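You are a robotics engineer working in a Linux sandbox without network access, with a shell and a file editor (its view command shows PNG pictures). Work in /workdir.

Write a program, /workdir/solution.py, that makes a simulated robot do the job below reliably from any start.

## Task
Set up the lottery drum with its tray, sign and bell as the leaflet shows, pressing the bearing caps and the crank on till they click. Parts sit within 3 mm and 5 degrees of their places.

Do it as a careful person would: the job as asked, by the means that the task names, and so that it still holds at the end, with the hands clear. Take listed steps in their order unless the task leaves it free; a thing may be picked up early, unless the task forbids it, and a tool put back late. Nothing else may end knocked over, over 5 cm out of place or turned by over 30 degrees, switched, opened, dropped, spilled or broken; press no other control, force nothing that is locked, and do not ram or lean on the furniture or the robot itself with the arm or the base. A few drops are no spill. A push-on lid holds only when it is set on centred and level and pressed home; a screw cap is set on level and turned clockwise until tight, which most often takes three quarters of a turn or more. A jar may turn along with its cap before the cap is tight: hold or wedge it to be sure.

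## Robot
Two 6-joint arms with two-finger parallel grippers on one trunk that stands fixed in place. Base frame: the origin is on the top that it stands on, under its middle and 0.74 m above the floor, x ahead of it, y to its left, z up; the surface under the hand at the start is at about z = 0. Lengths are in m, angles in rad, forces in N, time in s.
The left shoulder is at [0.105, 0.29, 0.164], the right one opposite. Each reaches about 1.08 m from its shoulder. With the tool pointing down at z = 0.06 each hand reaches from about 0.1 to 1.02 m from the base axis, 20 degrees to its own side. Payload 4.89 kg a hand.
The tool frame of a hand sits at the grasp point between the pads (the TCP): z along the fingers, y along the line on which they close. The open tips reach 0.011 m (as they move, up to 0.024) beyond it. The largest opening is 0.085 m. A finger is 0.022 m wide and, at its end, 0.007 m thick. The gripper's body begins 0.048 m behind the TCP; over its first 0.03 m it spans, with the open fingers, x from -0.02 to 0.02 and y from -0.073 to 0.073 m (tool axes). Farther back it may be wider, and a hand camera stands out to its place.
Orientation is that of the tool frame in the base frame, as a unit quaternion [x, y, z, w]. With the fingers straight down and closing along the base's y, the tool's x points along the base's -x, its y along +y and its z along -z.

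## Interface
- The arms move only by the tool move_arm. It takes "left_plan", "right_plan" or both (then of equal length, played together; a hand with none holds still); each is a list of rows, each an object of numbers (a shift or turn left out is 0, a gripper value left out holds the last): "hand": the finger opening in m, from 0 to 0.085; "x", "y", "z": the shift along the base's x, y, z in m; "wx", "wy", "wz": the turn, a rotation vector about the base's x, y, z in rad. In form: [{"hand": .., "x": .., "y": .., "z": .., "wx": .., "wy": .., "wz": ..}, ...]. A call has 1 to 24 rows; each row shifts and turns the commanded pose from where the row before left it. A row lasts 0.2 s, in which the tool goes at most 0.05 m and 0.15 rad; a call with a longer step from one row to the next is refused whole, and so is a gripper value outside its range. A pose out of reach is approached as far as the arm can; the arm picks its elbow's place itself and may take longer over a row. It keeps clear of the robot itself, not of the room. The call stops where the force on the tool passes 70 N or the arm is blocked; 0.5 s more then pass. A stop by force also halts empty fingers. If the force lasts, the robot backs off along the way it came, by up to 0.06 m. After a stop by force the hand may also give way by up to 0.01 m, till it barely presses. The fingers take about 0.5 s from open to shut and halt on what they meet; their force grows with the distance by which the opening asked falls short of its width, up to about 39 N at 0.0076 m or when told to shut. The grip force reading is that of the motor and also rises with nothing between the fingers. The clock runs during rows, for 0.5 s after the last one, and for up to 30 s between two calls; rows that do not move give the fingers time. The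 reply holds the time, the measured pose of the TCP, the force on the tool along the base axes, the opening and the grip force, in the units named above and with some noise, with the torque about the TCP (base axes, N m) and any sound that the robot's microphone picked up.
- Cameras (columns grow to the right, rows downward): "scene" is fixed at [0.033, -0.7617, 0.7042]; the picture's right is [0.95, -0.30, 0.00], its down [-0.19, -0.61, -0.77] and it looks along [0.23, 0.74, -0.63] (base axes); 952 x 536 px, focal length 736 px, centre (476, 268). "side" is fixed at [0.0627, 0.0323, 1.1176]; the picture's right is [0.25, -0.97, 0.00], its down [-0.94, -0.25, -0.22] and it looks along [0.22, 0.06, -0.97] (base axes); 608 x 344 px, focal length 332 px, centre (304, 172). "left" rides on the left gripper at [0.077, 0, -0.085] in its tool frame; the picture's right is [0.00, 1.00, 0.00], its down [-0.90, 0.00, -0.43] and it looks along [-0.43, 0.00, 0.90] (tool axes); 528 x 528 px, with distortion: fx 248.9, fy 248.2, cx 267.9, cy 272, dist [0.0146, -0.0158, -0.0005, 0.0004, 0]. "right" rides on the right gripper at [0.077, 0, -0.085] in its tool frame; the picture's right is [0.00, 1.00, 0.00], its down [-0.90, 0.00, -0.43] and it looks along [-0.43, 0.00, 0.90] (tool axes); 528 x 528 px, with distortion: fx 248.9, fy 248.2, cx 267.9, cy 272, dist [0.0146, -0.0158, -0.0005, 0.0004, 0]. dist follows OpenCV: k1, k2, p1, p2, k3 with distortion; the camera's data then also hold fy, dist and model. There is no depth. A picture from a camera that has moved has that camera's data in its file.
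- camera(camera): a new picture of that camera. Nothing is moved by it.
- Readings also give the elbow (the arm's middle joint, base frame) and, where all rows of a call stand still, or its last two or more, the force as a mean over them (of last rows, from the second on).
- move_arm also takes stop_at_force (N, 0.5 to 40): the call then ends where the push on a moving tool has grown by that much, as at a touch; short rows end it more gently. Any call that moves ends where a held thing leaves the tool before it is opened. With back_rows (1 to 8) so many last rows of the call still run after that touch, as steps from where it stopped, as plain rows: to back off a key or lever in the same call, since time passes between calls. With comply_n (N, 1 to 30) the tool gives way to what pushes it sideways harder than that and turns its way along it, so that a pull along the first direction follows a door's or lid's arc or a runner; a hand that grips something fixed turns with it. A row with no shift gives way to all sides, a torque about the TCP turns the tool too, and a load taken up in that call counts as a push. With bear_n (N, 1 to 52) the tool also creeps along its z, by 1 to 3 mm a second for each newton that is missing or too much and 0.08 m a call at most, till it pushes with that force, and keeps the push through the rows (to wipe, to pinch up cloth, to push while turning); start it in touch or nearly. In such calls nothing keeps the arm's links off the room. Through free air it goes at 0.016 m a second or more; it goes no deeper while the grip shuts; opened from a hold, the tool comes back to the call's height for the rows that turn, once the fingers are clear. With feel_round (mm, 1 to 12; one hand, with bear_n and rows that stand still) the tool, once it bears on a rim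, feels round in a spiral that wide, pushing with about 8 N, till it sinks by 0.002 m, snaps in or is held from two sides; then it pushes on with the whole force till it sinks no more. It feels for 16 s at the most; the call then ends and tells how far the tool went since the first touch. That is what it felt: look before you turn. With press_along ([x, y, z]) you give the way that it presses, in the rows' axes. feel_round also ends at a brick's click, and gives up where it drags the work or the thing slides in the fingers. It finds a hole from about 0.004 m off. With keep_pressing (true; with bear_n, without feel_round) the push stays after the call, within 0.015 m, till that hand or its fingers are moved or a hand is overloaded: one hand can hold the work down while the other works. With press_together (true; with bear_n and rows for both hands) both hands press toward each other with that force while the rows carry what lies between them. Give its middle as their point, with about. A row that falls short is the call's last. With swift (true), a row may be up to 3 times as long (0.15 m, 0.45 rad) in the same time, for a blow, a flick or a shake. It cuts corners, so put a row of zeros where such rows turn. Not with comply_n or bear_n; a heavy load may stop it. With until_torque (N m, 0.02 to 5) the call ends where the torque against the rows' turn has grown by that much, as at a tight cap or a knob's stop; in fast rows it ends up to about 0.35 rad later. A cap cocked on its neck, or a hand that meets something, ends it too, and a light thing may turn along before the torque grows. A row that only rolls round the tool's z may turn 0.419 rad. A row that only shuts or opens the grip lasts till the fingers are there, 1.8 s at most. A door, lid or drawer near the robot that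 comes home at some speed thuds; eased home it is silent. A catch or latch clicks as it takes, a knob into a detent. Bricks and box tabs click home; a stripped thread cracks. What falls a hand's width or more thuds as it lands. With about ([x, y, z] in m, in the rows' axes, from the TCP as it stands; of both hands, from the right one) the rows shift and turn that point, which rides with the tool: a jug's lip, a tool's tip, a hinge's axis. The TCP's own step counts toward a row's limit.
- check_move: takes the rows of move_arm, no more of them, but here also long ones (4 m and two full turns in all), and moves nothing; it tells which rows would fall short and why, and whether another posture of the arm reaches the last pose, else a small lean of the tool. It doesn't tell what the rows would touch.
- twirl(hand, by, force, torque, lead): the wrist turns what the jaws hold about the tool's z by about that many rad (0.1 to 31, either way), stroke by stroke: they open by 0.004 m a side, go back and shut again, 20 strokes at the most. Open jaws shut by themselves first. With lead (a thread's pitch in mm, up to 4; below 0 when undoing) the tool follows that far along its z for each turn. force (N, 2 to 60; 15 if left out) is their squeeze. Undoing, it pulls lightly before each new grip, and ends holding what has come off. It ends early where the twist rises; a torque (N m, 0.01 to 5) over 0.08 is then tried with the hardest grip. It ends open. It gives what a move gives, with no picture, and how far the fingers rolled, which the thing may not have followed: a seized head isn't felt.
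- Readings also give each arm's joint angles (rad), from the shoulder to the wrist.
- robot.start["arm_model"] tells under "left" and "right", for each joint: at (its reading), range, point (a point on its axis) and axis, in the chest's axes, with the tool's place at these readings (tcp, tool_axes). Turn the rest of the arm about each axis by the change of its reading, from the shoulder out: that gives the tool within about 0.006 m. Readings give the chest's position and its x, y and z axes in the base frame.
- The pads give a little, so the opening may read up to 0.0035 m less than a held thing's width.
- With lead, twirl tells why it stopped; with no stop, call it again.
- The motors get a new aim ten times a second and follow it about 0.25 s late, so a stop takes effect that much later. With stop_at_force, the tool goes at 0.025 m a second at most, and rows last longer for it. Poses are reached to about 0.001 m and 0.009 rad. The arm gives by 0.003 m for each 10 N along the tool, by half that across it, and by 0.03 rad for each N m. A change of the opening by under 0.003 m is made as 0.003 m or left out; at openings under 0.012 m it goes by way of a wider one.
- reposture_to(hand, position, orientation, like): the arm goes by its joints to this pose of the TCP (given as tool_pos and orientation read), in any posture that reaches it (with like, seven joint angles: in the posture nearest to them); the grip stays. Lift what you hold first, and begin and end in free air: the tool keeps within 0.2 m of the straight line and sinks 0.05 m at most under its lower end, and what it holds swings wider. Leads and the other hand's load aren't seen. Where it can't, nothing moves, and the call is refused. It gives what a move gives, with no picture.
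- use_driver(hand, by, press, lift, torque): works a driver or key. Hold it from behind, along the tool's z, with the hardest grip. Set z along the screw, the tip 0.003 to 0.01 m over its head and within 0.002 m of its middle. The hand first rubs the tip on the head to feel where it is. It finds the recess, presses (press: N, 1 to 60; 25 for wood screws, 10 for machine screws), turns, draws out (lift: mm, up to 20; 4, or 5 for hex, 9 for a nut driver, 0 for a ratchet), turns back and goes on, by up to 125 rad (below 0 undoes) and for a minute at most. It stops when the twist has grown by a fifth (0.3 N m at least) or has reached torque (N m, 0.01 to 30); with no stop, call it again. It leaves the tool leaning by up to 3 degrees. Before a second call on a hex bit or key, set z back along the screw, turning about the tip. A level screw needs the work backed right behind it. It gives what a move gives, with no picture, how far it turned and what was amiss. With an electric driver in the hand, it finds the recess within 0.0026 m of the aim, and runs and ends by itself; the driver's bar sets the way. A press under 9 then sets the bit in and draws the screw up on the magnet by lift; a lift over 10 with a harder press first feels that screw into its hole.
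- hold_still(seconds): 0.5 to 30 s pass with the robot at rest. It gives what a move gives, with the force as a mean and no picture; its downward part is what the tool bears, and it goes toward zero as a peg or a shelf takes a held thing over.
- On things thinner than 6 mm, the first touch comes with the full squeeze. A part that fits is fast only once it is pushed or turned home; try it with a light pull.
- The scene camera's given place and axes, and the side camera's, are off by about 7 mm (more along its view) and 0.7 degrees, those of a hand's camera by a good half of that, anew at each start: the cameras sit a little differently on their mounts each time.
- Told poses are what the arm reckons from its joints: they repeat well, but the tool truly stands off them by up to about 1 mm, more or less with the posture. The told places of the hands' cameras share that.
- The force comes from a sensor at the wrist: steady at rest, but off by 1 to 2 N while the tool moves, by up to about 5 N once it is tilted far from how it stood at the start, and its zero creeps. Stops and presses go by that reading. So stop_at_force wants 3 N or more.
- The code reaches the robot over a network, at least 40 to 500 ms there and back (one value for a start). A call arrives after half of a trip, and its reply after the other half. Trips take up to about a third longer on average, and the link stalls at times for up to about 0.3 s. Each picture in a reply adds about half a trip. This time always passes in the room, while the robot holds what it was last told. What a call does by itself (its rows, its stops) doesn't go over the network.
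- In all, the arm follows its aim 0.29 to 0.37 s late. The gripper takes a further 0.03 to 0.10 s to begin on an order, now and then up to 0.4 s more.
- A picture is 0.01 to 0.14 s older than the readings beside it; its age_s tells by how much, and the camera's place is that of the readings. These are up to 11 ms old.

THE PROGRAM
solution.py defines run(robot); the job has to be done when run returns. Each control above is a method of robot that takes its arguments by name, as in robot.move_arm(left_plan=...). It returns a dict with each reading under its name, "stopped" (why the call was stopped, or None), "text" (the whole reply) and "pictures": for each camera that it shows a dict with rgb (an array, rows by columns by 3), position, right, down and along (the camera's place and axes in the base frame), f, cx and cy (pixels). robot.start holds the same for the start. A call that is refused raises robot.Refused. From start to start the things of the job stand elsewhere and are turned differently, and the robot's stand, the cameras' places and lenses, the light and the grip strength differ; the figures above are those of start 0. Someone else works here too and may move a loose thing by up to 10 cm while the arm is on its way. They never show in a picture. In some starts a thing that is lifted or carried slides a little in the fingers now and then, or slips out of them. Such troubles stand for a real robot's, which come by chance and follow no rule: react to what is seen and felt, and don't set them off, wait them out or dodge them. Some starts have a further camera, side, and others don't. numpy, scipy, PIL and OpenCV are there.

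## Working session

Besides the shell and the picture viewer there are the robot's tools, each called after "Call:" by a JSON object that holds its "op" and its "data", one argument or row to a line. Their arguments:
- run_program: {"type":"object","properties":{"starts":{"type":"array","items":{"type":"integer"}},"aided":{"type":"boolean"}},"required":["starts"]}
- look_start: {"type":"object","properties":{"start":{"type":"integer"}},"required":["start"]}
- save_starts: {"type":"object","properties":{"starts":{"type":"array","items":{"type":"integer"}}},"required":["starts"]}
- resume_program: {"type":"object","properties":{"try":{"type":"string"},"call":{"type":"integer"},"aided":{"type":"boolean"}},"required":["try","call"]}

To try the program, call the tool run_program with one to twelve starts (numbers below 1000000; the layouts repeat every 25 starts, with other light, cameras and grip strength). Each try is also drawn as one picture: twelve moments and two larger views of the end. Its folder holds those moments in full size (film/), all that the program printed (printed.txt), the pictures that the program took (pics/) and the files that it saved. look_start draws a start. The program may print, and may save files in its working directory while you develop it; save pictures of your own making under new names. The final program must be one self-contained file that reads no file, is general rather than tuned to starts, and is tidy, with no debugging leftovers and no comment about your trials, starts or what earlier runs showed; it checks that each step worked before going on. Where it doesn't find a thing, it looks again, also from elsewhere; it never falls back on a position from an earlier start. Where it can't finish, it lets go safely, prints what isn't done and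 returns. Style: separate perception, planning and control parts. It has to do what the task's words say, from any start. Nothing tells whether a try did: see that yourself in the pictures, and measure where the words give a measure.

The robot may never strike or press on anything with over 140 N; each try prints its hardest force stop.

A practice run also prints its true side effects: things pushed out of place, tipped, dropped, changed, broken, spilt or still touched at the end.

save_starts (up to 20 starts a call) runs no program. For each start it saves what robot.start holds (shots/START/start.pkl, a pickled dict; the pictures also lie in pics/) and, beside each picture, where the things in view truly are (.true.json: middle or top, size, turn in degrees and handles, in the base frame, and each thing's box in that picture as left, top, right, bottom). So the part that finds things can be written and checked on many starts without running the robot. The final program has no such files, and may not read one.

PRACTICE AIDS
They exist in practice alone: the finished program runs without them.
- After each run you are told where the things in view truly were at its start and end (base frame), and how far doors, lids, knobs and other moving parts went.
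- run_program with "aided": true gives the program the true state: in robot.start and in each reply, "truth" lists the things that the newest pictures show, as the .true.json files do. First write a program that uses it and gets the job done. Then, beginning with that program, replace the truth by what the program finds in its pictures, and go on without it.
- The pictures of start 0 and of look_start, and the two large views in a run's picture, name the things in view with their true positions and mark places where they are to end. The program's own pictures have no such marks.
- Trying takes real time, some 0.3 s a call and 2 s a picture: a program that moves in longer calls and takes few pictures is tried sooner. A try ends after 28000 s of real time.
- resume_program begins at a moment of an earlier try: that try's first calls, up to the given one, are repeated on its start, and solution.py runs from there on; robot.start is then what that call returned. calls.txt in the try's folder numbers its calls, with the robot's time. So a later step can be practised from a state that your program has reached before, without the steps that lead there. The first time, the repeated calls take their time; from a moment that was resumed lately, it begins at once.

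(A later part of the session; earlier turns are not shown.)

```bash
cd /workdir && cat src/i_job.py exp/trace.py exp/r3.py build.py; cat tmp/rdev.py
```

```text
# =============================================================================
# The job
# =============================================================================

ATTEMPTS = 8
CRANK_ROLLS = np.array([90, -90, 70, -70, 110, -110]) * DEG


class Job:
    """Goes through the leaflet's steps in order, and tries a step anew when it has gone wrong."""

    def __init__(self, robot):
        self.arms, self.scene = Arms(robot), Scene()
        self.pilot = Pilot(self.arms, self.scene)
        self.lookout = Lookout(self.pilot)
        self.fitter = Fitter(self.lookout)
        self.clicked = set()

    def seated(self, name):
        return self.scene.holders.get(name) in ("base", "drum") and name not in self.scene.doubtful

    def done(self, name):
        return self.seated(name) and (name in self.clicked or not name.startswith("cap"))

    def holder(self, name):
        return next((hand for hand, load in self.pilot.loads.items() if load and load.name == name), None)

    def stops(self, name):
        area = self.lookout.kit_area()._replace(reach=(0.2, 0.36))
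        return free_stops(kind_of(name), grid_of(area, 0.02).reshape(-1, 3), self.pilot.obstacles(name) + [(ARM_FEET, SAME)])

    def put_aside(self, hand):
        load = self.pilot.loads[hand]
        stop = next(filter(lambda stop: stop is not None, (plan_put(self.pilot.space(hand, alone=True), load, stops)
                                                           for stops in self.stops(load.name))), None)
        if stop is None:
            raise Trouble(f"there is no place to set the {load.name} down")
        self.fitter.set_down(hand, stop)

    def fetch(self, name, targets, leads_on):
        """Gets a part into a hand that can take it to one of the targets.  Gives that hand and target."""
        kind = kind_of(name)
        for _ in range(4):
            hand = self.holder(name)
            if hand:
                target = plan_put(self.pilot.space(hand, alone=True), self.pilot.loads[hand], targets, leads_on)
                if target is not None:
                    return hand, target
                self.put_aside(hand)
            spaces, pose = self.pilot.spaces(name), self.scene.poses[name]
            carry = plan_carry(spaces, kind, pose, targets, leads_on)
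            relay = None if carry else plan_relay(spaces, kind, pose, targets, self.stops(name), leads_on)
            if not (carry or relay):
                self.scene.doubtful.add(name)
                break
            self.fitter.pick(name, carry or relay)
            if relay:
                self.fitter.set_down(relay.hand, relay.target)
        raise Trouble("no hand can take it to its place")

    def fit_part(self, name):
        clicks, hand = self.arms.clicks, HANDS[0]
        if not self.seated(name):
            targets = [self.scene.seat(name) @ twin for twin in kind_of(name).twins]
            hand, target = self.fetch(name, targets, lambda hand, target, tool: True)
            self.fitter.seat(hand, target)
        if name.startswith("cap"):
            if self.arms.clicks == clicks:
                self.fitter.press_cap(name)
            self.clicked.add(name)
        elif (self.lookout.shows(name, [self.pilot.view(hand)]) < CONFIRMED
              and self.lookout.shows(name, self.lookout.views_of(name, 2)) < LIKELY):
            self.scene.doubtful.add(name)
            raise Trouble("it is not to be seen in its place")

    def fit_crank(self):
        """The crank goes on with its arm about level, so the drum is first turned to match."""
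        scene = self.scene

        def targets(rolls):
            return [scene.seat("crank") @ turn(roll * X) for roll in rolls]

        def backing(hand, target, tool):
            base, spaces = scene.poses["base"], self.pilot.spaces("crank")
            return plan_backing(spaces[hand], backings(spaces[OTHER[hand]], base), base, tool, 0.033)

        def backed(*way):
            return backing(*way) is not None

        rolls = CRANK_ROLLS
        if not self.holder("crank"):
            spaces = self.pilot.spaces("crank")
            stops = itertools.chain([scene.poses["crank"]], *self.stops("crank"))
            carry = next(filter(None, (plan_carry(spaces, KINDS["crank"], stop, targets(rolls), backed) for stop in stops)), None)
            if carry is None:
                raise Trouble("the hands cannot get at both ends of the axle")
            self.fitter.turn_drum(rotation_between(SAME, inverse(scene.seat("crank")) @ carry.target)[0], 20 * DEG)
        if np.abs(rolls - scene.roll_of("drum")).min() < 4 * DEG:
            rolls = [scene.roll_of("drum")]
        hand, target = self.fetch("crank", targets(rolls), backed)
        self.fitter.press_crank(hand, target, backing(hand, target, target @ inverse(self.pilot.loads[hand].pose)))
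        scene.move("drum", scene.seat("drum") @ turn(0.5 * scene.roll_of("crank") * X) @ turn((scene.roll_of("drum") - scene.roll_of("crank")) * X))

    def persist(self, title, action):
        """Tries an action until it works."""
        for _ in range(ATTEMPTS):
            try:
                self.fitter.note_drops()
                self.lookout.clear_doubts()
                return action()
            except Trouble as trouble:
                print(f"{title}: {trouble}.")
        raise Trouble(f"gave up on the {title}")

    def assemble(self):
        self.lookout.survey()
        for name in [name for name in STEPS if not self.done(name)]:
            if name == "crank":
                self.persist(name, self.fit_crank)
                with contextlib.suppress(Trouble):
                    self.persist("drum's turn", lambda: self.fitter.turn_drum(0.0, 50 * DEG))
            else:
                self.persist(name, functools.partial(self.fit_part, name))

    def withdraw(self):
        """Sets down what is still held and takes both hands clear."""
        self.fitter.note_drops()
        for hand in HANDS:
            with contextlib.suppress(Trouble):
                if self.pilot.loads[hand]:
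                    self.put_aside(hand)
        for hand in sorted(HANDS, key=lambda hand: self.arms.pose(hand)[2, 3]):
            with contextlib.suppress(Trouble):
                self.pilot.make_way(OTHER[hand])


def run(robot):
    job = Job(robot)
    try:
        job.assemble()
    except Trouble as trouble:
        print(f"Stopped: {trouble}.")
    job.withdraw()
    missing = [name for name in STEPS if not job.done(name)]
    print(f"Not done: {', '.join(missing)}." if missing else "The lottery drum is set up.")
import pickle,time,traceback,os
np.set_printoptions(precision=2,suppress=True,linewidth=200)
NAMES={'lottery drum base':'base','drum post':'post','prize sign':'sign','post rack':'rack','ball tray':'tray','bearing cap':'cap','hand bell':'bell','lottery drum':'drum','drum crank':'crank','lottery drum leaflet':'leaflet'}
KNOWN={'text','pictures','truth','clock','chest position','chest axes'}|{h+'_'+k for h in HANDS for k in('tool_pos','orientation','wrist_force','moment','width','gripper_force','joint angles','elbow')}
def six(D): return np.r_[D[:3,3]*1000,Rotation.from_matrix(D[:3,:3]).as_rotvec()/DEG].round(1)
def brief(r):
    return ' | '.join((a+': '+str(b))[:260] for a,b in r.items() if a not in KNOWN and b and 'joints allow' not in a and 'mean force' not in a and not a.startswith('stopped in')).replace("the force on the tool changed by as much as was asked; the commanded pose now lies on the row's line, as far along as the tool got",'force')
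class G: n=0; clock=0; last=[]; job=None; depth=0; pics=0; t0=time.process_time()
def say(*a): print('%4d %4.0fs'%(G.n,G.clock)+' '*G.depth,*a)
class Spy:
    def __init__(s,robot): s.r=robot; s.start=robot.start; s.Refused=robot.Refused
    def __getattr__(s,k):
        f=getattr(s.r,k)
        def g(**kw):
            G.n+=1; r=f(**kw); G.clock=r.get('clock',G.clock)
            if k=='camera':
                G.pics+=1; G.last=[t for t in r.get('truth') or [] if isinstance(t,dict) and 'centre' in t]
            if k=='move_arm' and (r['stopped'] or r.get('heard') or 'bear_n' in kw):
                say('  >',{a:b for a,b in kw.items() if 'plan' not in a and a!='press_along'},brief(r),*[np.array(r[h+'_wrist_force']) for h in HANDS if h+'_plan' in kw])
            return r
        return g
def truth(*kinds):
    sc=G.job.scene; B=inverse(sc.poses['base'])
    for t in G.last:
        if NAMES.get(t['name']) in kinds: say('  truth',NAMES[t['name']],(place(B,t['centre'])*1000).round(1),'yaw',round(wrap(t['yaw']*DEG-heading(sc.poses['base']))/DEG,1),'tilt',t['tilt'],t['foot_top_z'])
def arg(a):
    if isinstance(a,str): return a
    if isinstance(a,Carry): return '%s w%.0f/%.0f slant %.0f cost %.2f'%(a.hand,a.grasp.width*1e3,a.opening*1e3,slant(a.target@a.grasp.tool)/DEG,a.cost)
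    if isinstance(a,np.ndarray): return str((a[:3,3] if a.ndim==2 else a).round(3))+(' %.0fdeg'%(heading(a)/DEG) if a.ndim==2 else '')
    if isinstance(a,(float,np.floating)): return '%.3f'%a
    return ''
def wrap_method(cls,name,before=True,after=None):
    f=getattr(cls,name)
    def g(s,*a,**k):
        if before: say(name,*filter(None,map(arg,a)))
        G.depth+=1
        try: r=f(s,*a,**k)
        except Trouble as e:
            say('! %s: %s'%(name,e)); raise
        finally: G.depth-=1
        if after: after(s,r,*a)
        return r
    setattr(cls,name,g)
def wrap_func(name,after):
    f=globals()[name]
    def g(*a,**k):
        t=time.process_time(); r=f(*a,**k); after(r,time.process_time()-t,*a); return r
    globals()[name]=g
_measure=Lookout.measure
def measure(s,name,views):
    old=s.scene.poses[name]; shape=kind_of(name).shape
    try: _measure(s,name,views)
    finally:
        say('  measured',name,six(inverse(old)@s.scene.poses[name]),np.round(likeness(shape,s.scene.poses[name],views,s.around(name)),2))
        if name=='base': truth('base')
Lookout.measure=measure
wrap_method(Lookout,'find'); wrap_method(Lookout,'_closer',True,lambda s,r,*a: say('  closer %.2f'%r[0],arg(r[1])))
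LOG={}
_view=Pilot.view
def view(s,hand,picture=None):
    v=_view(s,hand,picture); v.n=G.n
    LOG[G.n,hand]=dict(hand=hand,read={k:x for k,x in s.arms.reading.items() if k not in('pictures','truth','arm_model')},mount=s.mounts[hand].copy(),poses=dict(s.scene.poses),holders=dict(s.scene.holders),loads={h:l and (l.name,l.pose,l.seen) for h,l in s.loads.items()},truth=G.last)
    return v
Pilot.view=view
wrap_method(Lookout,'_search',False,lambda s,r,name,views,area: say('  search',name,len(views),*['%.2f%s'%(a,arg(b)) for a,b in r[:4]]))
wrap_method(Lookout,'look_at',False,lambda s,r,p,*a: say('  looked at',p.round(2),'from',r.eye.round(2)))
wrap_method(Lookout,'_calibrate',False,lambda s,r,h: say('  mount',h,six(s.pilot.mounts[h])))
_shows=Lookout.shows
def shows(s,name,views):
    r=_shows(s,name,views)
    if r<0.55 or s.scene.holders[name]: say('  shows',name,round(r,2),round(likeness(kind_of(name).shape,s.scene.poses[name],views,s.around(name))[1],2))
    if s.scene.holders[name]: truth(name.split()[0])
    return r
Lookout.shows=shows
wrap_method(Lookout,'drum_roll',False,lambda s,r,*a:(say('  drum roll',round(r/DEG,1)),truth('drum','crank')))
for m in 'pick set_down seat press_cap press_crank turn_drum'.split(): wrap_method(Fitter,m)
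wrap_method(Pilot,'go_over',False); wrap_method(Pilot,'shun'); wrap_method(Pilot,'go_to_best',False)
_track=Fitter._track
def track(s,hand,view):
    old=s.pilot.loads[hand]; T=s.arms.pose(hand)
    _track(s,hand,view); new=s.pilot.loads[hand]; sc,now=_fih(old.shape,T,old.seen[1],view)
    px=np.abs(view.project(place(T@now,old.shape.probes))-view.project(place(T@old.seen[1],old.shape.probes))).mean()
    say('  in hand %.2f/%.2f'%(sc,old.seen[0]),'bias',six(old.seen[1]@inverse(old.pose)),'diff',six(now@inverse(old.seen[1])),'px %.2f'%px,'taken',six(new.pose@inverse(old.pose)),'w %.1f'%(s.arms.opening(hand)*1e3))
    for t in G.last:
        c=place(T@new.pose,new.shape.centre)
        if NAMES.get(t['name'])==new.name.split()[0] and np.linalg.norm(c-t['centre'])<0.03: say('  truth-model in tool',((np.array(t['centre'])-c)@T[:3,:3]*1000).round(1),'tilt',t['tilt'])
Fitter._track=track
_fih=fit_in_hand
def _in(r,t,*a):
    if sys._getframe(2).f_code.co_name=='pick': say('  between fingers %.2f'%r[0],six(r[1]@inverse(a[2])))
import sys
wrap_func('fit_in_hand',_in)
def _slid(s,r,hand,rel):
    l=s.pilot.loads[hand]; say('  in seat',six(inverse(s.scene.poses['base']@rel)@s.arms.pose(hand)@l.pose),'force',s.arms.force(hand)-r)
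wrap_method(Fitter,'_slide_in',False,_slid)
_bear=Arms.bear
def bear(s,hand,*a,**k):
    l=G.job.pilot.loads[hand]
    if l: say('  stuck at',six(inverse(G.job.scene.seat(l.name))@s.pose(hand)@l.pose)[:3])
    return _bear(s,hand,*a,**k)
Arms.bear=bear
wrap_func('plan_carry',lambda r,t,*a: (r is None or t>3) and say('  plan_carry',r and arg(r),'%.1fs'%t))
wrap_func('plan_relay',lambda r,t,*a: say('  plan_relay',r and arg(r),'%.1fs'%t))
wrap_func('plan_stroke',lambda r,t,*a: say('  stroke',r and (r.hand,round(r.angle/DEG)),'%.1fs'%t))
wrap_func('search_roll',lambda r,t,*a: say('  roll score %.2f %.1fs'%(r[0],t)))
def save(tag):
    j=G.job; sc=j.scene
    say('== checkpoint',tag,'cpu %.0f'%(time.process_time()-G.t0),'pics',G.pics)
    pickle.dump(dict(n=G.n,scene=vars(sc),mounts=j.pilot.mounts,aim=j.arms.aim,clicked=j.clicked,loads={h:l and (l.pose,l.name,tuple(l.grasp),l.seen,l.target) for h,l in j.pilot.loads.items()}),open('%04d.pkl'%G.n,'wb'))
_persist=Job.persist
def persist(s,title,action):
    save('before '+title); return _persist(s,title,action)
Job.persist=persist
_init=Job.__init__
RESUME=None
def init(s,robot):
    _init(s,robot); G.job=s
    if RESUME:
        D=pickle.load(open(RESUME,'rb')); G.n=D['n']; vars(s.scene).update(D['scene']); s.pilot.mounts,s.arms.aim,s.clicked=D['mounts'],D['aim'],D['clicked']
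        s.pilot.loads={h:l and Load(kind_of(l[1]).shape,l[0],l[1],Grasp(*l[2]),*l[3:]) for h,l in D['loads'].items()}
        s.lookout.survey=lambda:None
Job.__init__=init
_run=run
def run(robot):
    try: _run(Spy(robot))
    except Exception: print(traceback.format_exc())
    pickle.dump(LOG,open('views.pkl','wb'))
    say('END cpu %.0f'%(time.process_time()-G.t0),'pics',G.pics)
def restore(job,path,key):
    L=pickle.load(open(path+'/views.pkl','rb')); l=L[key]
    import glob
    D=pickle.load(open(sorted(glob.glob(path+'/0*.pkl'))[0],'rb'))
    job.scene.poses,job.scene.holders,job.scene.walls=dict(l['poses']),dict(l['holders']),D['scene']['walls']
    for (n,h),x in L.items():
        if n<=key[0]: job.pilot.mounts[h]=x['mount']
    for h,x in l['loads'].items():
        if x: job.pilot.loads[h]=Load(kind_of(x[0]).shape,x[1],x[0],Grasp(inverse(x[1]),kind_of(x[0]).grips[0].width*MM,0),x[2],None)
def body(robot):
    job=Job(robot); restore(job,'/workdir/runs/018_start3',(421,'left')); arms,scene=job.arms,job.scene
    hand,helper='left','right'; v=job.pilot.view(hand)
    print(robot.start['text'][:1500])
    scene.move('base',scene.poses['base']@shift(0.0006,0.0006)@turn(-0.5*DEG*Z))
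    B=scene.poses['base']; side=B[:3,0]; Bi=inverse(B); load=job.pilot.loads[hand]
    def state(tag,pic=True):
        tip=place(Bi@arms.pose(helper),(-0.0112,0,fingertip(0)))*1000
        hub=place(Bi@arms.pose(hand)@load.pose,(0,0,0))*1000
        F={h:Bi[:3,:3]@arms.force(h) for h in HANDS}; M=Bi[:3,:3]@np.array(arms.reading[hand+'_moment'])
        say(tag,'tip',tip.round(1),'F',F[helper].round(1),'hub',hub.round(1),'F',F[hand].round(1),'M',(M*1000).round(0),'w',arms.reading[hand+'_width'])
        if pic:
            v=job.pilot.view(hand)
            say('     ',[(NAMES[t['name']],(place(Bi,t['centre'])*1000).round(1).tolist(),t['tilt']) for t in G.last if NAMES.get(t['name']) in('drum','cap','base')])
    state('start')
    for d in (6,3,2,1,1,1,1,1,-3):
        arms.play({helper:[shift(*d*MM*side)@arms.aim[helper]]*3}); state('helper %d'%d)
    relative=Bi@scene.seat('crank')@turn(scene.roll_of('drum')*X)
    if (Bi@arms.pose(hand)@load.pose)[:3,2]@relative[:3,2]<0: relative=relative@turn(np.pi*X)
    before=job.fitter._tool_for(hand,relative,0.017)
    arms.straight(hand,before,0.002); arms.settle(hand,before,load.pose[:3,3]); state('before')
    A=arms.aim[hand]
    for u,w in [(0,0)]+[(k,0) for k in (-3,-2,-1,1,2,3)]+[(0,k) for k in (-3,-2,-1,1,2,3)]:
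        up=shift(*(B[:3,1]*u+B[:3,2]*w)*MM)@A
        arms.play({hand:[up]*3}); state(' up %d %d'%(u,w),False)
        arms.play({hand:[shift(*-k*MM*side)@up for k in (2,4,5.5,5.5,5.5)]}); state('peck %d %d'%(u,w),abs(u+w) in(0,3))
        arms.play({hand:[up]*2})
    arms.play({hand:[A]*3})
    for k in range(5,19,2):
        arms.play({hand:[shift(*-k*MM*side)@A]*3}); state('in %d'%k)
        if abs((arms.force(hand))@side)>12: break
def run(robot):
    try: body(Spy(robot))
    except Exception: print(traceback.format_exc())
import sys,glob
files=sys.argv[1:] or sorted(glob.glob('/workdir/src/*.py'))
open('/workdir/solution.py','w').write('\n'.join(open(f).read() for f in files))
exec(open('/workdir/tmp/pdev.py').read())
for f in 'e_planning f_control g_lookout h_fitter i_job'.split(): exec(compile(open(f'/workdir/src/{f}.py').read(),f,'exec'))
import os
def rundir(r,s=None): return glob.glob('/workdir/runs/%03d_start%s'%(r,'*' if s is None else s))[0]
class Run:
    def __init__(s,r,st=None):
        s.d=rundir(r,st); s.L=pickle.load(open(s.d+'/views.pkl','rb')); s.files={}
        for h in HANDS:
            fs=sorted(glob.glob(s.d+'/pics/*_%s.json'%h),key=lambda f:int(os.path.basename(f).split('_')[0])); ks=[k for k in s.L if k[1]==h]
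            if len(fs)!=len(ks): fs=fs[-len(ks):]
            s.files.update(zip(ks,fs))
    def key(s,n): return next(k for k in s.L if k[0]==n)
    def view(s,n,mount=None):
        k=s.key(n) if not isinstance(n,tuple) else n; l=s.L[k]; f=s.files[k]; j=json.load(open(f)); j['rgb']=cv2.imread(f[:-5]+'.png')[...,::-1].copy()
        v=mkview(dict(read=l['read'],hand=k[1],pic=j,tag=k),{k[1]:l['mount'] if mount is None else mount}); v.l=l
        v.scene=Scene(); v.scene.poses=dict(l['poses']); v.scene.holders=dict(l['holders'])
        return v
def six(D): return np.r_[D[:3,3]*1000,Rotation.from_matrix(D[:3,:3]).as_rotvec()/DEG].round(1)
```

View /workdir/start0/pics/000_scene.png

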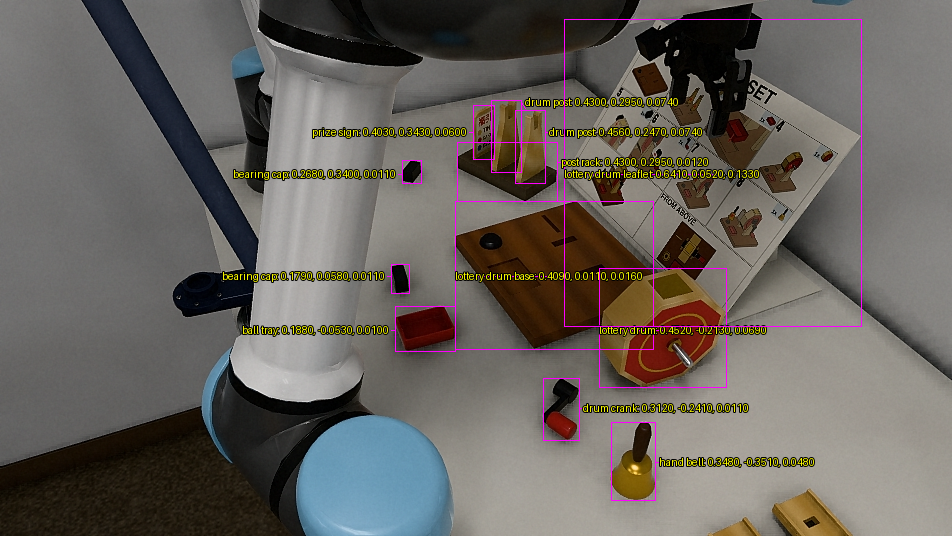

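```bash
cd /workdir && ls runs/018_start4 | head -30; grep -v "search\|looked at" runs/018_start4/printed.txt | cut -c1-220 | sed -n 1,200p
```

```text
0037.pkl
0067.pkl
0102.pkl
0160.pkl
0186.pkl
0225.pkl
0284.pkl
0405.pkl
0435.pkl
0466.pkl
calls.txt
film
film.png
pics
printed.txt
solution.py
views.pkl
  12   15s find base 0.500
  23   36s   mount right [ 2.6 -3.  -0.3  0.3 -0.  -0.1]
  37   65s   mount left [-4.5  0.1  1.6 -0.  -0.1  0. ]
  37   65s find rack 0.620
  37   65s find drum 0.620
  37   65s find tray 0.620
  37   65s find bell 0.620
  37   65s find crank 0.620
  37   65s find cap 1 0.720
  37   65s find cap 2 0.720
  37   65s == checkpoint before post 1 cpu 33 pics 11
  37   65s pick post 1 right w12/23 slant 0 cost 0.94
  45  114s    measured post 1 [ 0.3 -0.5 -0.   0.  -0.   0. ] [0.86 1.  ]
  51  124s    between fingers 0.87 [ 0.1  0.  -0.3 -0.   0.   0. ]
  53  126s    between fingers 0.84 [ 0.5 -0.  -0.6  0.  -0.  -0. ]
  54  129s seat right [0.4  0.04 0.02] 13deg
  61  149s    in hand 0.88/0.84 bias [ 0.5 -0.  -0.6  0.  -0.  -0. ] diff [-0.3  0.   0.5 -0.   0.2  0. ] px 0.22 taken [ 0.  0. -0.  0.  0.  0.] w 12.0
  61  149s    truth-model in tool [ 0.9 -0.3 -0.4] tilt 0
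  61  149s    measured base [-0.1  0.7  0.   0.   0.   0.1] [0.78 0.96]
  61  149s    truth base [ 0.5 -0.7 16. ] yaw -0.1 tilt 0 [0.0, 0.031]
  64  158s     > {'stop_at_force': 4.5} stopped: stopped in row 17 (right hand): force [-0.9 -0.4  0.3]
  64  158s    in seat [ 0.4 -0.2  0.2  0.1 -0.  -0.2] force [-0.5 -0.7  1.4]
  67  162s   shows post 1 0.94 1.0
  67  162s   truth post [-286.7  -34.5   74. ] yaw 117.9 tilt 0 [0.008, 0.14]
  67  162s   truth post [-38.7  34.1  72. ] yaw 89.9 tilt 0 [0.006, 0.138]
  67  162s == checkpoint before post 2 cpu 35 pics 18
  67  162s pick post 2 left w12/32 slant 0 cost 0.41
  75  177s    measured post 2 [-0.7  0.4  0.   0.  -0.  -0. ] [0.87 1.  ]
  81  187s    between fingers 0.87 [ 0.5  0.  -0.2  0.  -0.1  0. ]
  83  189s    between fingers 0.75 [ 5.6 -0.  -4.9 -0.  -2.1  0. ]
  84  193s seat left [ 0.42 -0.03  0.02] 13deg
  93  214s    in hand 0.86/0.75 bias [ 5.6 -0.  -4.9 -0.  -2.1  0. ] diff [-2.9  0.   2.8 -0.   1.5  0. ] px 0.59 taken [ 0.  0. -0.  0.  0.  0.] w 12.0
  93  214s    truth-model in tool [ 1.5  0.2 -0.2] tilt 0
  93  214s    measured base [-0.2 -0.4  0.   0.   0.  -0.1] [0.84 0.91]
  93  214s    truth base [ 0.6 -0.3 16. ] yaw 0.0 tilt 0 [0.0, 0.031]
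  98  224s     > {'stop_at_force': 4.5} stopped: stopped in row 8 (left hand): force [ 1.7  0.6 -0.5]
  99  228s     > {'stop_at_force': 8} stopped: stopped in row 18 (left hand): force [ 1.8 -0.1  0.8]
  99  228s    in seat [ 1.   0.   0.3  0.2 -0.2 -0.3] force [ 1.1 -0.1  1.2]
 102  232s   shows post 2 0.93 1.0
 102  232s   truth post [39.5 34.9 72. ] yaw 90.0 tilt 0 [0.006, 0.138]
 102  232s   truth post [-38.6  34.4  72. ] yaw 90.0 tilt 0 [0.006, 0.138]
 102  232s == checkpoint before tray cpu 37 pics 25
 102  232s pick tray left w70/85 slant 15 cost 1.62
 108  247s    measured tray [ 0.9 -0.4  0.   0.  -0.   0.3] [0.8 1. ]
 114  257s    between fingers 0.05 [-0.  -0.   1.1  0.  -0.4 -0. ]
 116  262s  ! pick: it is not between the fingers
tray: it is not between the fingers.
 116  262s find tray
 123  280s  _closer tray [ 0.11 -0.02 -0.  ] 94deg
 131  297s    closer 0.90 [ 0.11 -0.02 -0.  ] -87deg
 131  297s pick tray right w70/85 slant 0 cost 1.07
 137  313s    measured tray [ 0.3 -0.7 -0.  -0.   0.   0.1] [0.84 1.  ]
 143  322s    between fingers 0.73 [-0.6 -0.   1.   0.  -1.1 -0. ]
 145  325s    between fingers 0.71 [-0.4  0.   0.3  0.  -0.7 -0. ]
 146  329s seat right [ 0.3  -0.02  0.02] -77deg
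 152  343s    in hand 0.70/0.71 bias [-0.4  0.   0.3  0.  -0.7 -0. ] diff [ 0.5 -0.  -0.7 -0.   0.8  0. ] px 0.33 taken [-0.  0.  0.  0.  0.  0.] w 70.1
 152  343s    truth-model in tool [ 0.7 -0.1 -0.2] tilt 0
 152  343s    measured base [ 0.6  0.4  0.  -0.   0.   0.1] [0.71 0.83]
 152  343s    truth base [ 0.  -0.7 16. ] yaw -0.1 tilt 0 [0.0, 0.031]
 157  354s     > {'stop_at_force': 4.5} stopped: stopped in row 10 (right hand): force [0.2 0.1 0.8]
 157  354s    in seat [ 0.4 -0.1 -0.2  0.  -0.  -0.2] force [ 1.1 -0.3  1.3]
 160  358s   shows tray 0.85 0.94
 160  358s   truth tray [  0.5 -73.7  27. ] yaw 179.9 tilt 0 [0.017, 0.037]
 160  358s == checkpoint before drum cpu 43 pics 38
 160  358s pick drum right w54/74 slant 0 cost 0.12
 166  371s    measured drum [ 0.4  0.8 -0.  -0.   0.  -0. ] [0.77 1.  ]
 172  381s    between fingers 0.84 [-0.1  0.   0.1 -0.  -0.1  0. ]
 174  384s    between fingers 0.81 [-0.  -0.   0.3 -0.  -0.   0. ]
 175  388s seat right [0.41 0.01 0.12] -77deg
 180  395s    in hand 0.86/0.81 bias [-0.  -0.   0.3 -0.  -0.   0. ] diff [-0.  -0.  -0.2 -0.   0.1  0. ] px 0.10 taken [0. 0. 0. 0. 0. 0.] w 54.0
 180  395s    truth-model in tool [ 0.6 -0.5  0.8] tilt 90
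 180  395s    measured base [-0.4  0.   0.  -0.   0.  -0.1] [0.64 0.54]
 180  395s    truth base [ 0.4 -0.7 16. ] yaw -0.0 tilt 0 [0.0, 0.031]
 183  408s     > {'stop_at_force': 4.5} stopped: stopped in row 24 (right hand): force [-1.7 -0.1 -2.8]
 183  408s    in seat [-0.1  0.6  0.3  0.3 -0.   0.2] force [-1.5  0.1 -0.4]
 186  412s   shows drum 0.78 1.0
 186  412s   truth drum [  8.5  34.4 117. ] yaw 90.0 tilt 90 [0.047, 0.187]
 186  412s == checkpoint before cap 1 cpu 45 pics 45
 186  412s pick cap 1 left w37/57 slant 15 cost 1.69
 194  431s    measured cap 1 [-0.4 -0.3 -0.  -0.  -0.  -0.2] [0.87 1.  ]
 200  440s    between fingers 0.88 [ 0.2  0.  -0.1 -0.   0.2 -0. ]
 202  443s    between fingers 0.85 [ 0.1 -0.   0.2 -0.  -0.2  0. ]
 203  446s seat left [0.4  0.04 0.13] -167deg
 209  459s    in hand 0.93/0.85 bias [ 0.1 -0.   0.2 -0.  -0.2  0. ] diff [-0.6  0.   0.1  0.   1.4 -0. ] px 0.21 taken [0. 0. 0. 0. 0. 0.] w 36.7
 209  459s    truth-model in tool [0.1 0.5 0.1] tilt 0
 209  459s    measured base [-0.2 -0.5  0.   0.   0.  -0.1] [0.71 0.45]
 209  459s    truth base [ 0.6 -0.2 16. ] yaw 0.1 tilt 0 [0.0, 0.031]
 214  468s     > {'stop_at_force': 4.5} stopped: stopped in row 7 (left hand): force [0.9 0.4 0.8]
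 215  470s     > {'stop_at_force': 8} stopped: stopped in row 6 (left hand): force [0.1 0.1 0.1]
 215  470s     stuck at [ 0.2 -0.6  8.8]
 216  473s     > {'bear_n': 10, 'feel_round': 4} stopped: stopped in row 2 (left hand): it sank and bears again, or is held from two sides; the commanded pose is now the measured one | the left tool went since the first 
 216  473s    in seat [-0.2  0.   1.6  0.5  0.1  0.3] force [-0.3 -0.7  2.2]
 218  477s press_cap cap 1
 222  487s    > {'stop_at_force': 5} stopped: stopped in row 16 (left hand): force [ 0.9 -0.1  0.9]
 223  489s    > {'bear_n': np.float64(16.0)}  [-2.7  1.  16.6]
 224  491s    > {'bear_n': np.float64(25.0)} heard: snap [-4.6  0.9 24.3]
 225  493s == checkpoint before cap 2 cpu 48 pics 51
 225  493s pick cap 2 right w37/57 slant 15 cost 2.08
 234  514s    measured cap 2 [ 0.7 -0.4  0.   0.   0.   0.7] [0.81 1.  ]
 240  524s    between fingers 0.85 [-0.6  0.  -0.  -0.   0.7  0. ]
 242  527s    between fingers 0.85 [-1.1 -0.   0.5  0.   1.  -0. ]
 243  530s seat right [ 0.42 -0.03  0.13] -167deg
 251  548s    in hand 0.74/0.85 bias [-1.1 -0.   0.5  0.   1.  -0. ] diff [-0.1  0.   0.3 -0.  -0.7 -0. ] px 0.16 taken [ 0.  0. -0.  0.  0.  0.] w 36.7
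 251  548s    truth-model in tool [0.3 0.  0. ] tilt 1
 251  548s    measured base [-0.7  0.3  0.   0.  -0.   0.2] [0.81 0.44]
 251  548s    truth base [ 1.3 -0.6 16. ] yaw -0.1 tilt 0 [0.0, 0.031]
 256  557s     > {'stop_at_force': 4.5} stopped: stopped in row 6 (right hand): force [0.5 0.5 0.7]
 257  560s     > {'stop_at_force': 8} stopped: stopped in row 5 (right hand): force [0.1 0.2 0.5]
 257  560s     stuck at [-0.2  0.2 10.3]
 258  577s     > {'bear_n': 10, 'feel_round': 4} the right tool went since the first touch: [0.0013, 0.0001, 0.0001] [ 2.6 -0.8  7.6]
 260  580s   ! _slide_in: it did not go into its seat
 260  580s  ! seat: it did not go into its seat
cap 2: it did not go into its seat.
 261  582s seat right [ 0.42 -0.03  0.13] -167deg
 266  588s    in hand 0.78/0.85 bias [-1.1 -0.   0.5  0.   1.  -0. ] diff [ 0.6  0.   0.  -0.  -1.3  0. ] px 0.20 taken [ 0.  0. -0.  0.  0.  0.] w 36.7
 266  588s    truth-model in tool [0.5 0.  0. ] tilt 0
 266  588s    measured base [-0.3 -0.   0.  -0.  -0.  -0.1] [0.83 0.43]
 266  588s    truth base [ 1.6 -0.5 16. ] yaw -0.1 tilt 0 [0.0, 0.031]
 271  598s     > {'stop_at_force': 4.5} stopped: stopped in row 7 (right hand): force [ 0.3 -0.5 -0.1]
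 272  600s     > {'stop_at_force': 8} stopped: stopped in row 6 (right hand): force [0.5 0.1 0. ]
 272  600s     stuck at [ 0.3  1.  10.4]
 273  611s     > {'bear_n': 10, 'feel_round': 4} stopped: stopped in row 2 (right hand): it sank and bears again, or is held from two sides; the commanded pose is now the measured one | the right tool went since the firs
 273  611s    in seat [ 0.6  2.4  1.4 -1.  -0.1 -0.1] force [0.  0.  2.2]
 275  615s press_cap cap 2
 281  628s    > {'stop_at_force': 5} stopped: stopped in row 16 (right hand): force [0.  0.  1.2]
 282  630s    > {'bear_n': np.float64(16.0)}  [ 0.2 -0.9 15.9]
 283  632s    > {'bear_n': np.float64(25.0)} heard: snap [-1.5 -1.9 23.9]
 284  634s == checkpoint before crank cpu 52 pics 59
 284  634s   plan_carry right w22/42 slant 0 cost 1.12 3.4s
 284  634s turn_drum -1.571 0.349
 290  643s     measured base [ 1.1 -0.1  0.   0.  -0.  -0. ] [0.76 0.55]
 290  643s     truth base [ 0.4 -0.5 16. ] yaw -0.0 tilt 0 [0.0, 0.031]
 290  643s     roll score 0.84 0.4s
 290  643s    drum roll 8.8
 290  643s    truth drum [  8.6  34.6 117. ] yaw 90.0 tilt 90 [0.038, 0.196]
 290  643s    truth crank [ 151.6 -216.2   11. ] yaw -108.0 tilt 90 [0.0, 0.022]
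 290  643s    stroke ('left', -49) 0.1s
 313  690s     measured base [-0.1 -0.6  0.   0.  -0.  -0.1] [0.77 0.52]
 313  690s     truth base [ 0.5  0.1 16. ] yaw 0.1 tilt 0 [0.0, 0.031]
 313  690s     roll score 0.75 0.5s
 313  690s    drum roll -45.2
 313  690s    truth drum [  9.5  35.  117. ] yaw -89.9 tilt 90 [0.019, 0.215]
 313  690s    truth crank [ 152.1 -215.3   11. ] yaw -107.9 tilt 90 [0.0, 0.022]
 313  690s    stroke ('left', -45) 0.0s
 332  726s     measured base [-0.1  0.2  0.   0.  -0.  -0. ] [0.77 0.52]
 332  726s     truth base [ 0.6 -0.1 16. ] yaw 0.1 tilt 0 [0.0, 0.031]
 332  726s     roll score 0.77 0.5s
 332  726s    drum roll -87.7
 332  726s    truth drum [  9.7  34.8 117. ] yaw -89.9 tilt 90 [0.045, 0.189]
 332  726s    truth crank [ 152.3 -215.5   11. ] yaw -107.9 tilt 90 [0.0, 0.022]
 332  726s    stroke ('left', -2) 0.0s
 352  760s     measured base [ 0.2 -0.4  0.   0.   0.  -0. ] [0.75 0.54]
 352  760s     truth base [ 0.5  0.3 16. ] yaw 0.1 tilt 0 [0.0, 0.031]
 352  760s     roll score 0.70 0.5s
 352  760s    drum roll -90.2
 352  760s    truth drum [  9.5  35.1 117. ] yaw -88.9 tilt 90 [0.047, 0.187]
 352  760s    truth crank [ 152.3 -215.    11. ] yaw -107.9 tilt 90 [0.0, 0.022]
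 352  760s   plan_carry right w22/42 slant 0 cost 1.12 3.0s
 352  760s pick crank right w22/42 slant 0 cost 1.12
 360  783s    measured crank [ 0.7  0.   0.3 -0.   0.2 -0. ] [0.73 1.  ]
 366  793s    between fingers 0.66 [ 0.6  0.  -0.9 -0.  -1.2  0. ]
 368  795s    between fingers 0.65 [ 0.5  0.  -0.7 -0.  -1.6  0. ]
 369  798s press_crank right [ 0.42 -0.04  0.12] -77deg [0.39 0.08 0.13] 103deg
 371  804s   ! go_over: the right hand did not get there (it fell short)
 371  804s  ! press_crank: the right hand did not get there (it fell short)
crank: the right hand did not get there (it fell short).
 372  806s press_crank right [ 0.42 -0.04  0.12] -77deg [0.39 0.08 0.13] 103deg
 382  828s    in hand 0.56/0.65 bias [ 0.5  0.  -0.7 -0.  -1.6  0. ] diff [-0.1 -0.   0.2 -0.  -0.2  0. ] px 0.13 taken [0. 0. 0. 0. 0. 0.] w 20.8
 382  828s    truth-model in tool [-0.7 -0.5  0.4] tilt 91
 382  828s    measured base [ 0.6  1.  -0.  -0.  -0.   0.3] [0.68 0.55]
 382  828s    truth base [-0.1 -0.7 16. ] yaw -0.1 tilt 0 [0.0, 0.031]
 391  846s     > {'stop_at_force': 4.5} stopped: stopped in row 17 (right hand): force [-0.6 -1.3  0.2]
 391  846s    in seat [-0.7  0.2  0.5 -0.3  0.4  0.4] force [-0.5 -1.4  1.1]
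 398  855s    > {} heard: snap [-1.2 20.2 -0.4] [ -0.6 -20.6   5.1]
 405  866s == checkpoint before drum's turn cpu 67 pics 81
 405  866s turn_drum 0.000 0.873
 413  879s     measured base [-0.2 -0.2 -0.   0.   0.  -0.1] [0.78 0.54]
 413  879s     truth base [ 0.1 -0.6 16. ] yaw -0.1 tilt 0 [0.0, 0.031]
 413  879s     roll score 0.66 1.1s
 413  879s    drum roll -57.7
 413  879s    truth drum [  8.2  34.5 117. ] yaw -90.1 tilt 90 [0.022, 0.212]
 413  879s    truth crank [ 78.6  15.1 104. ] yaw -90.1 tilt 90 [0.077, 0.132]
 413  879s    stroke ('left', 58) 0.0s
 435  922s     measured base [-0.3 -0.8 -0.  -0.  -0.  -0.1] [0.78 0.53]
 435  922s     truth base [ 0.3  0.2 16. ] yaw 0.1 tilt 0 [0.0, 0.031]
 435  922s     roll score 0.67 1.1s
 435  922s    drum roll -1.7
 435  922s    truth drum [  9.6  36.1 117. ] yaw -89.9 tilt 90 [0.046, 0.188]
 435  922s    truth crank [80.6 37.2 94. ] yaw 92.1 tilt 90 [0.06, 0.128]
 435  922s == checkpoint before sign cpu 71 pics 87
 435  922s pick sign left w6/26 slant 0 cost 0.83
 438  928s    shows rack 0.36 0.98
 440  933s    measured sign [-0.5  0.4 -0.   0.   0.  -0.1] [0.92 1.  ]
 446  943s    between fingers 0.70 [ 1.7  0.  -4.4 -0.  -0.6  0. ]
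 448  945s    between fingers 0.67 [ 2.   0.  -2.1 -0.   2.8  0. ]
 449  948s seat left [0.39 0.09 0.02] 103deg
 456  969s    in hand 0.77/0.67 bias [ 2.   0.  -2.1 -0.   2.8  0. ] diff [ 0.3  0.  -1.6  0.  -2.   0. ] px 1.36 taken [0. 0. 0. 0. 0. 0.] w 6.0
 456  969s    truth-model in tool [-0.9 -0.2  0.4] tilt 0
 456  969s    measured base [ 0.3  0.2  0.  -0.   0.  -0.1] [0.65 0.46]
 456  969s    truth base [-0.  0. 16.] yaw 0.1 tilt 0 [0.0, 0.031]
```

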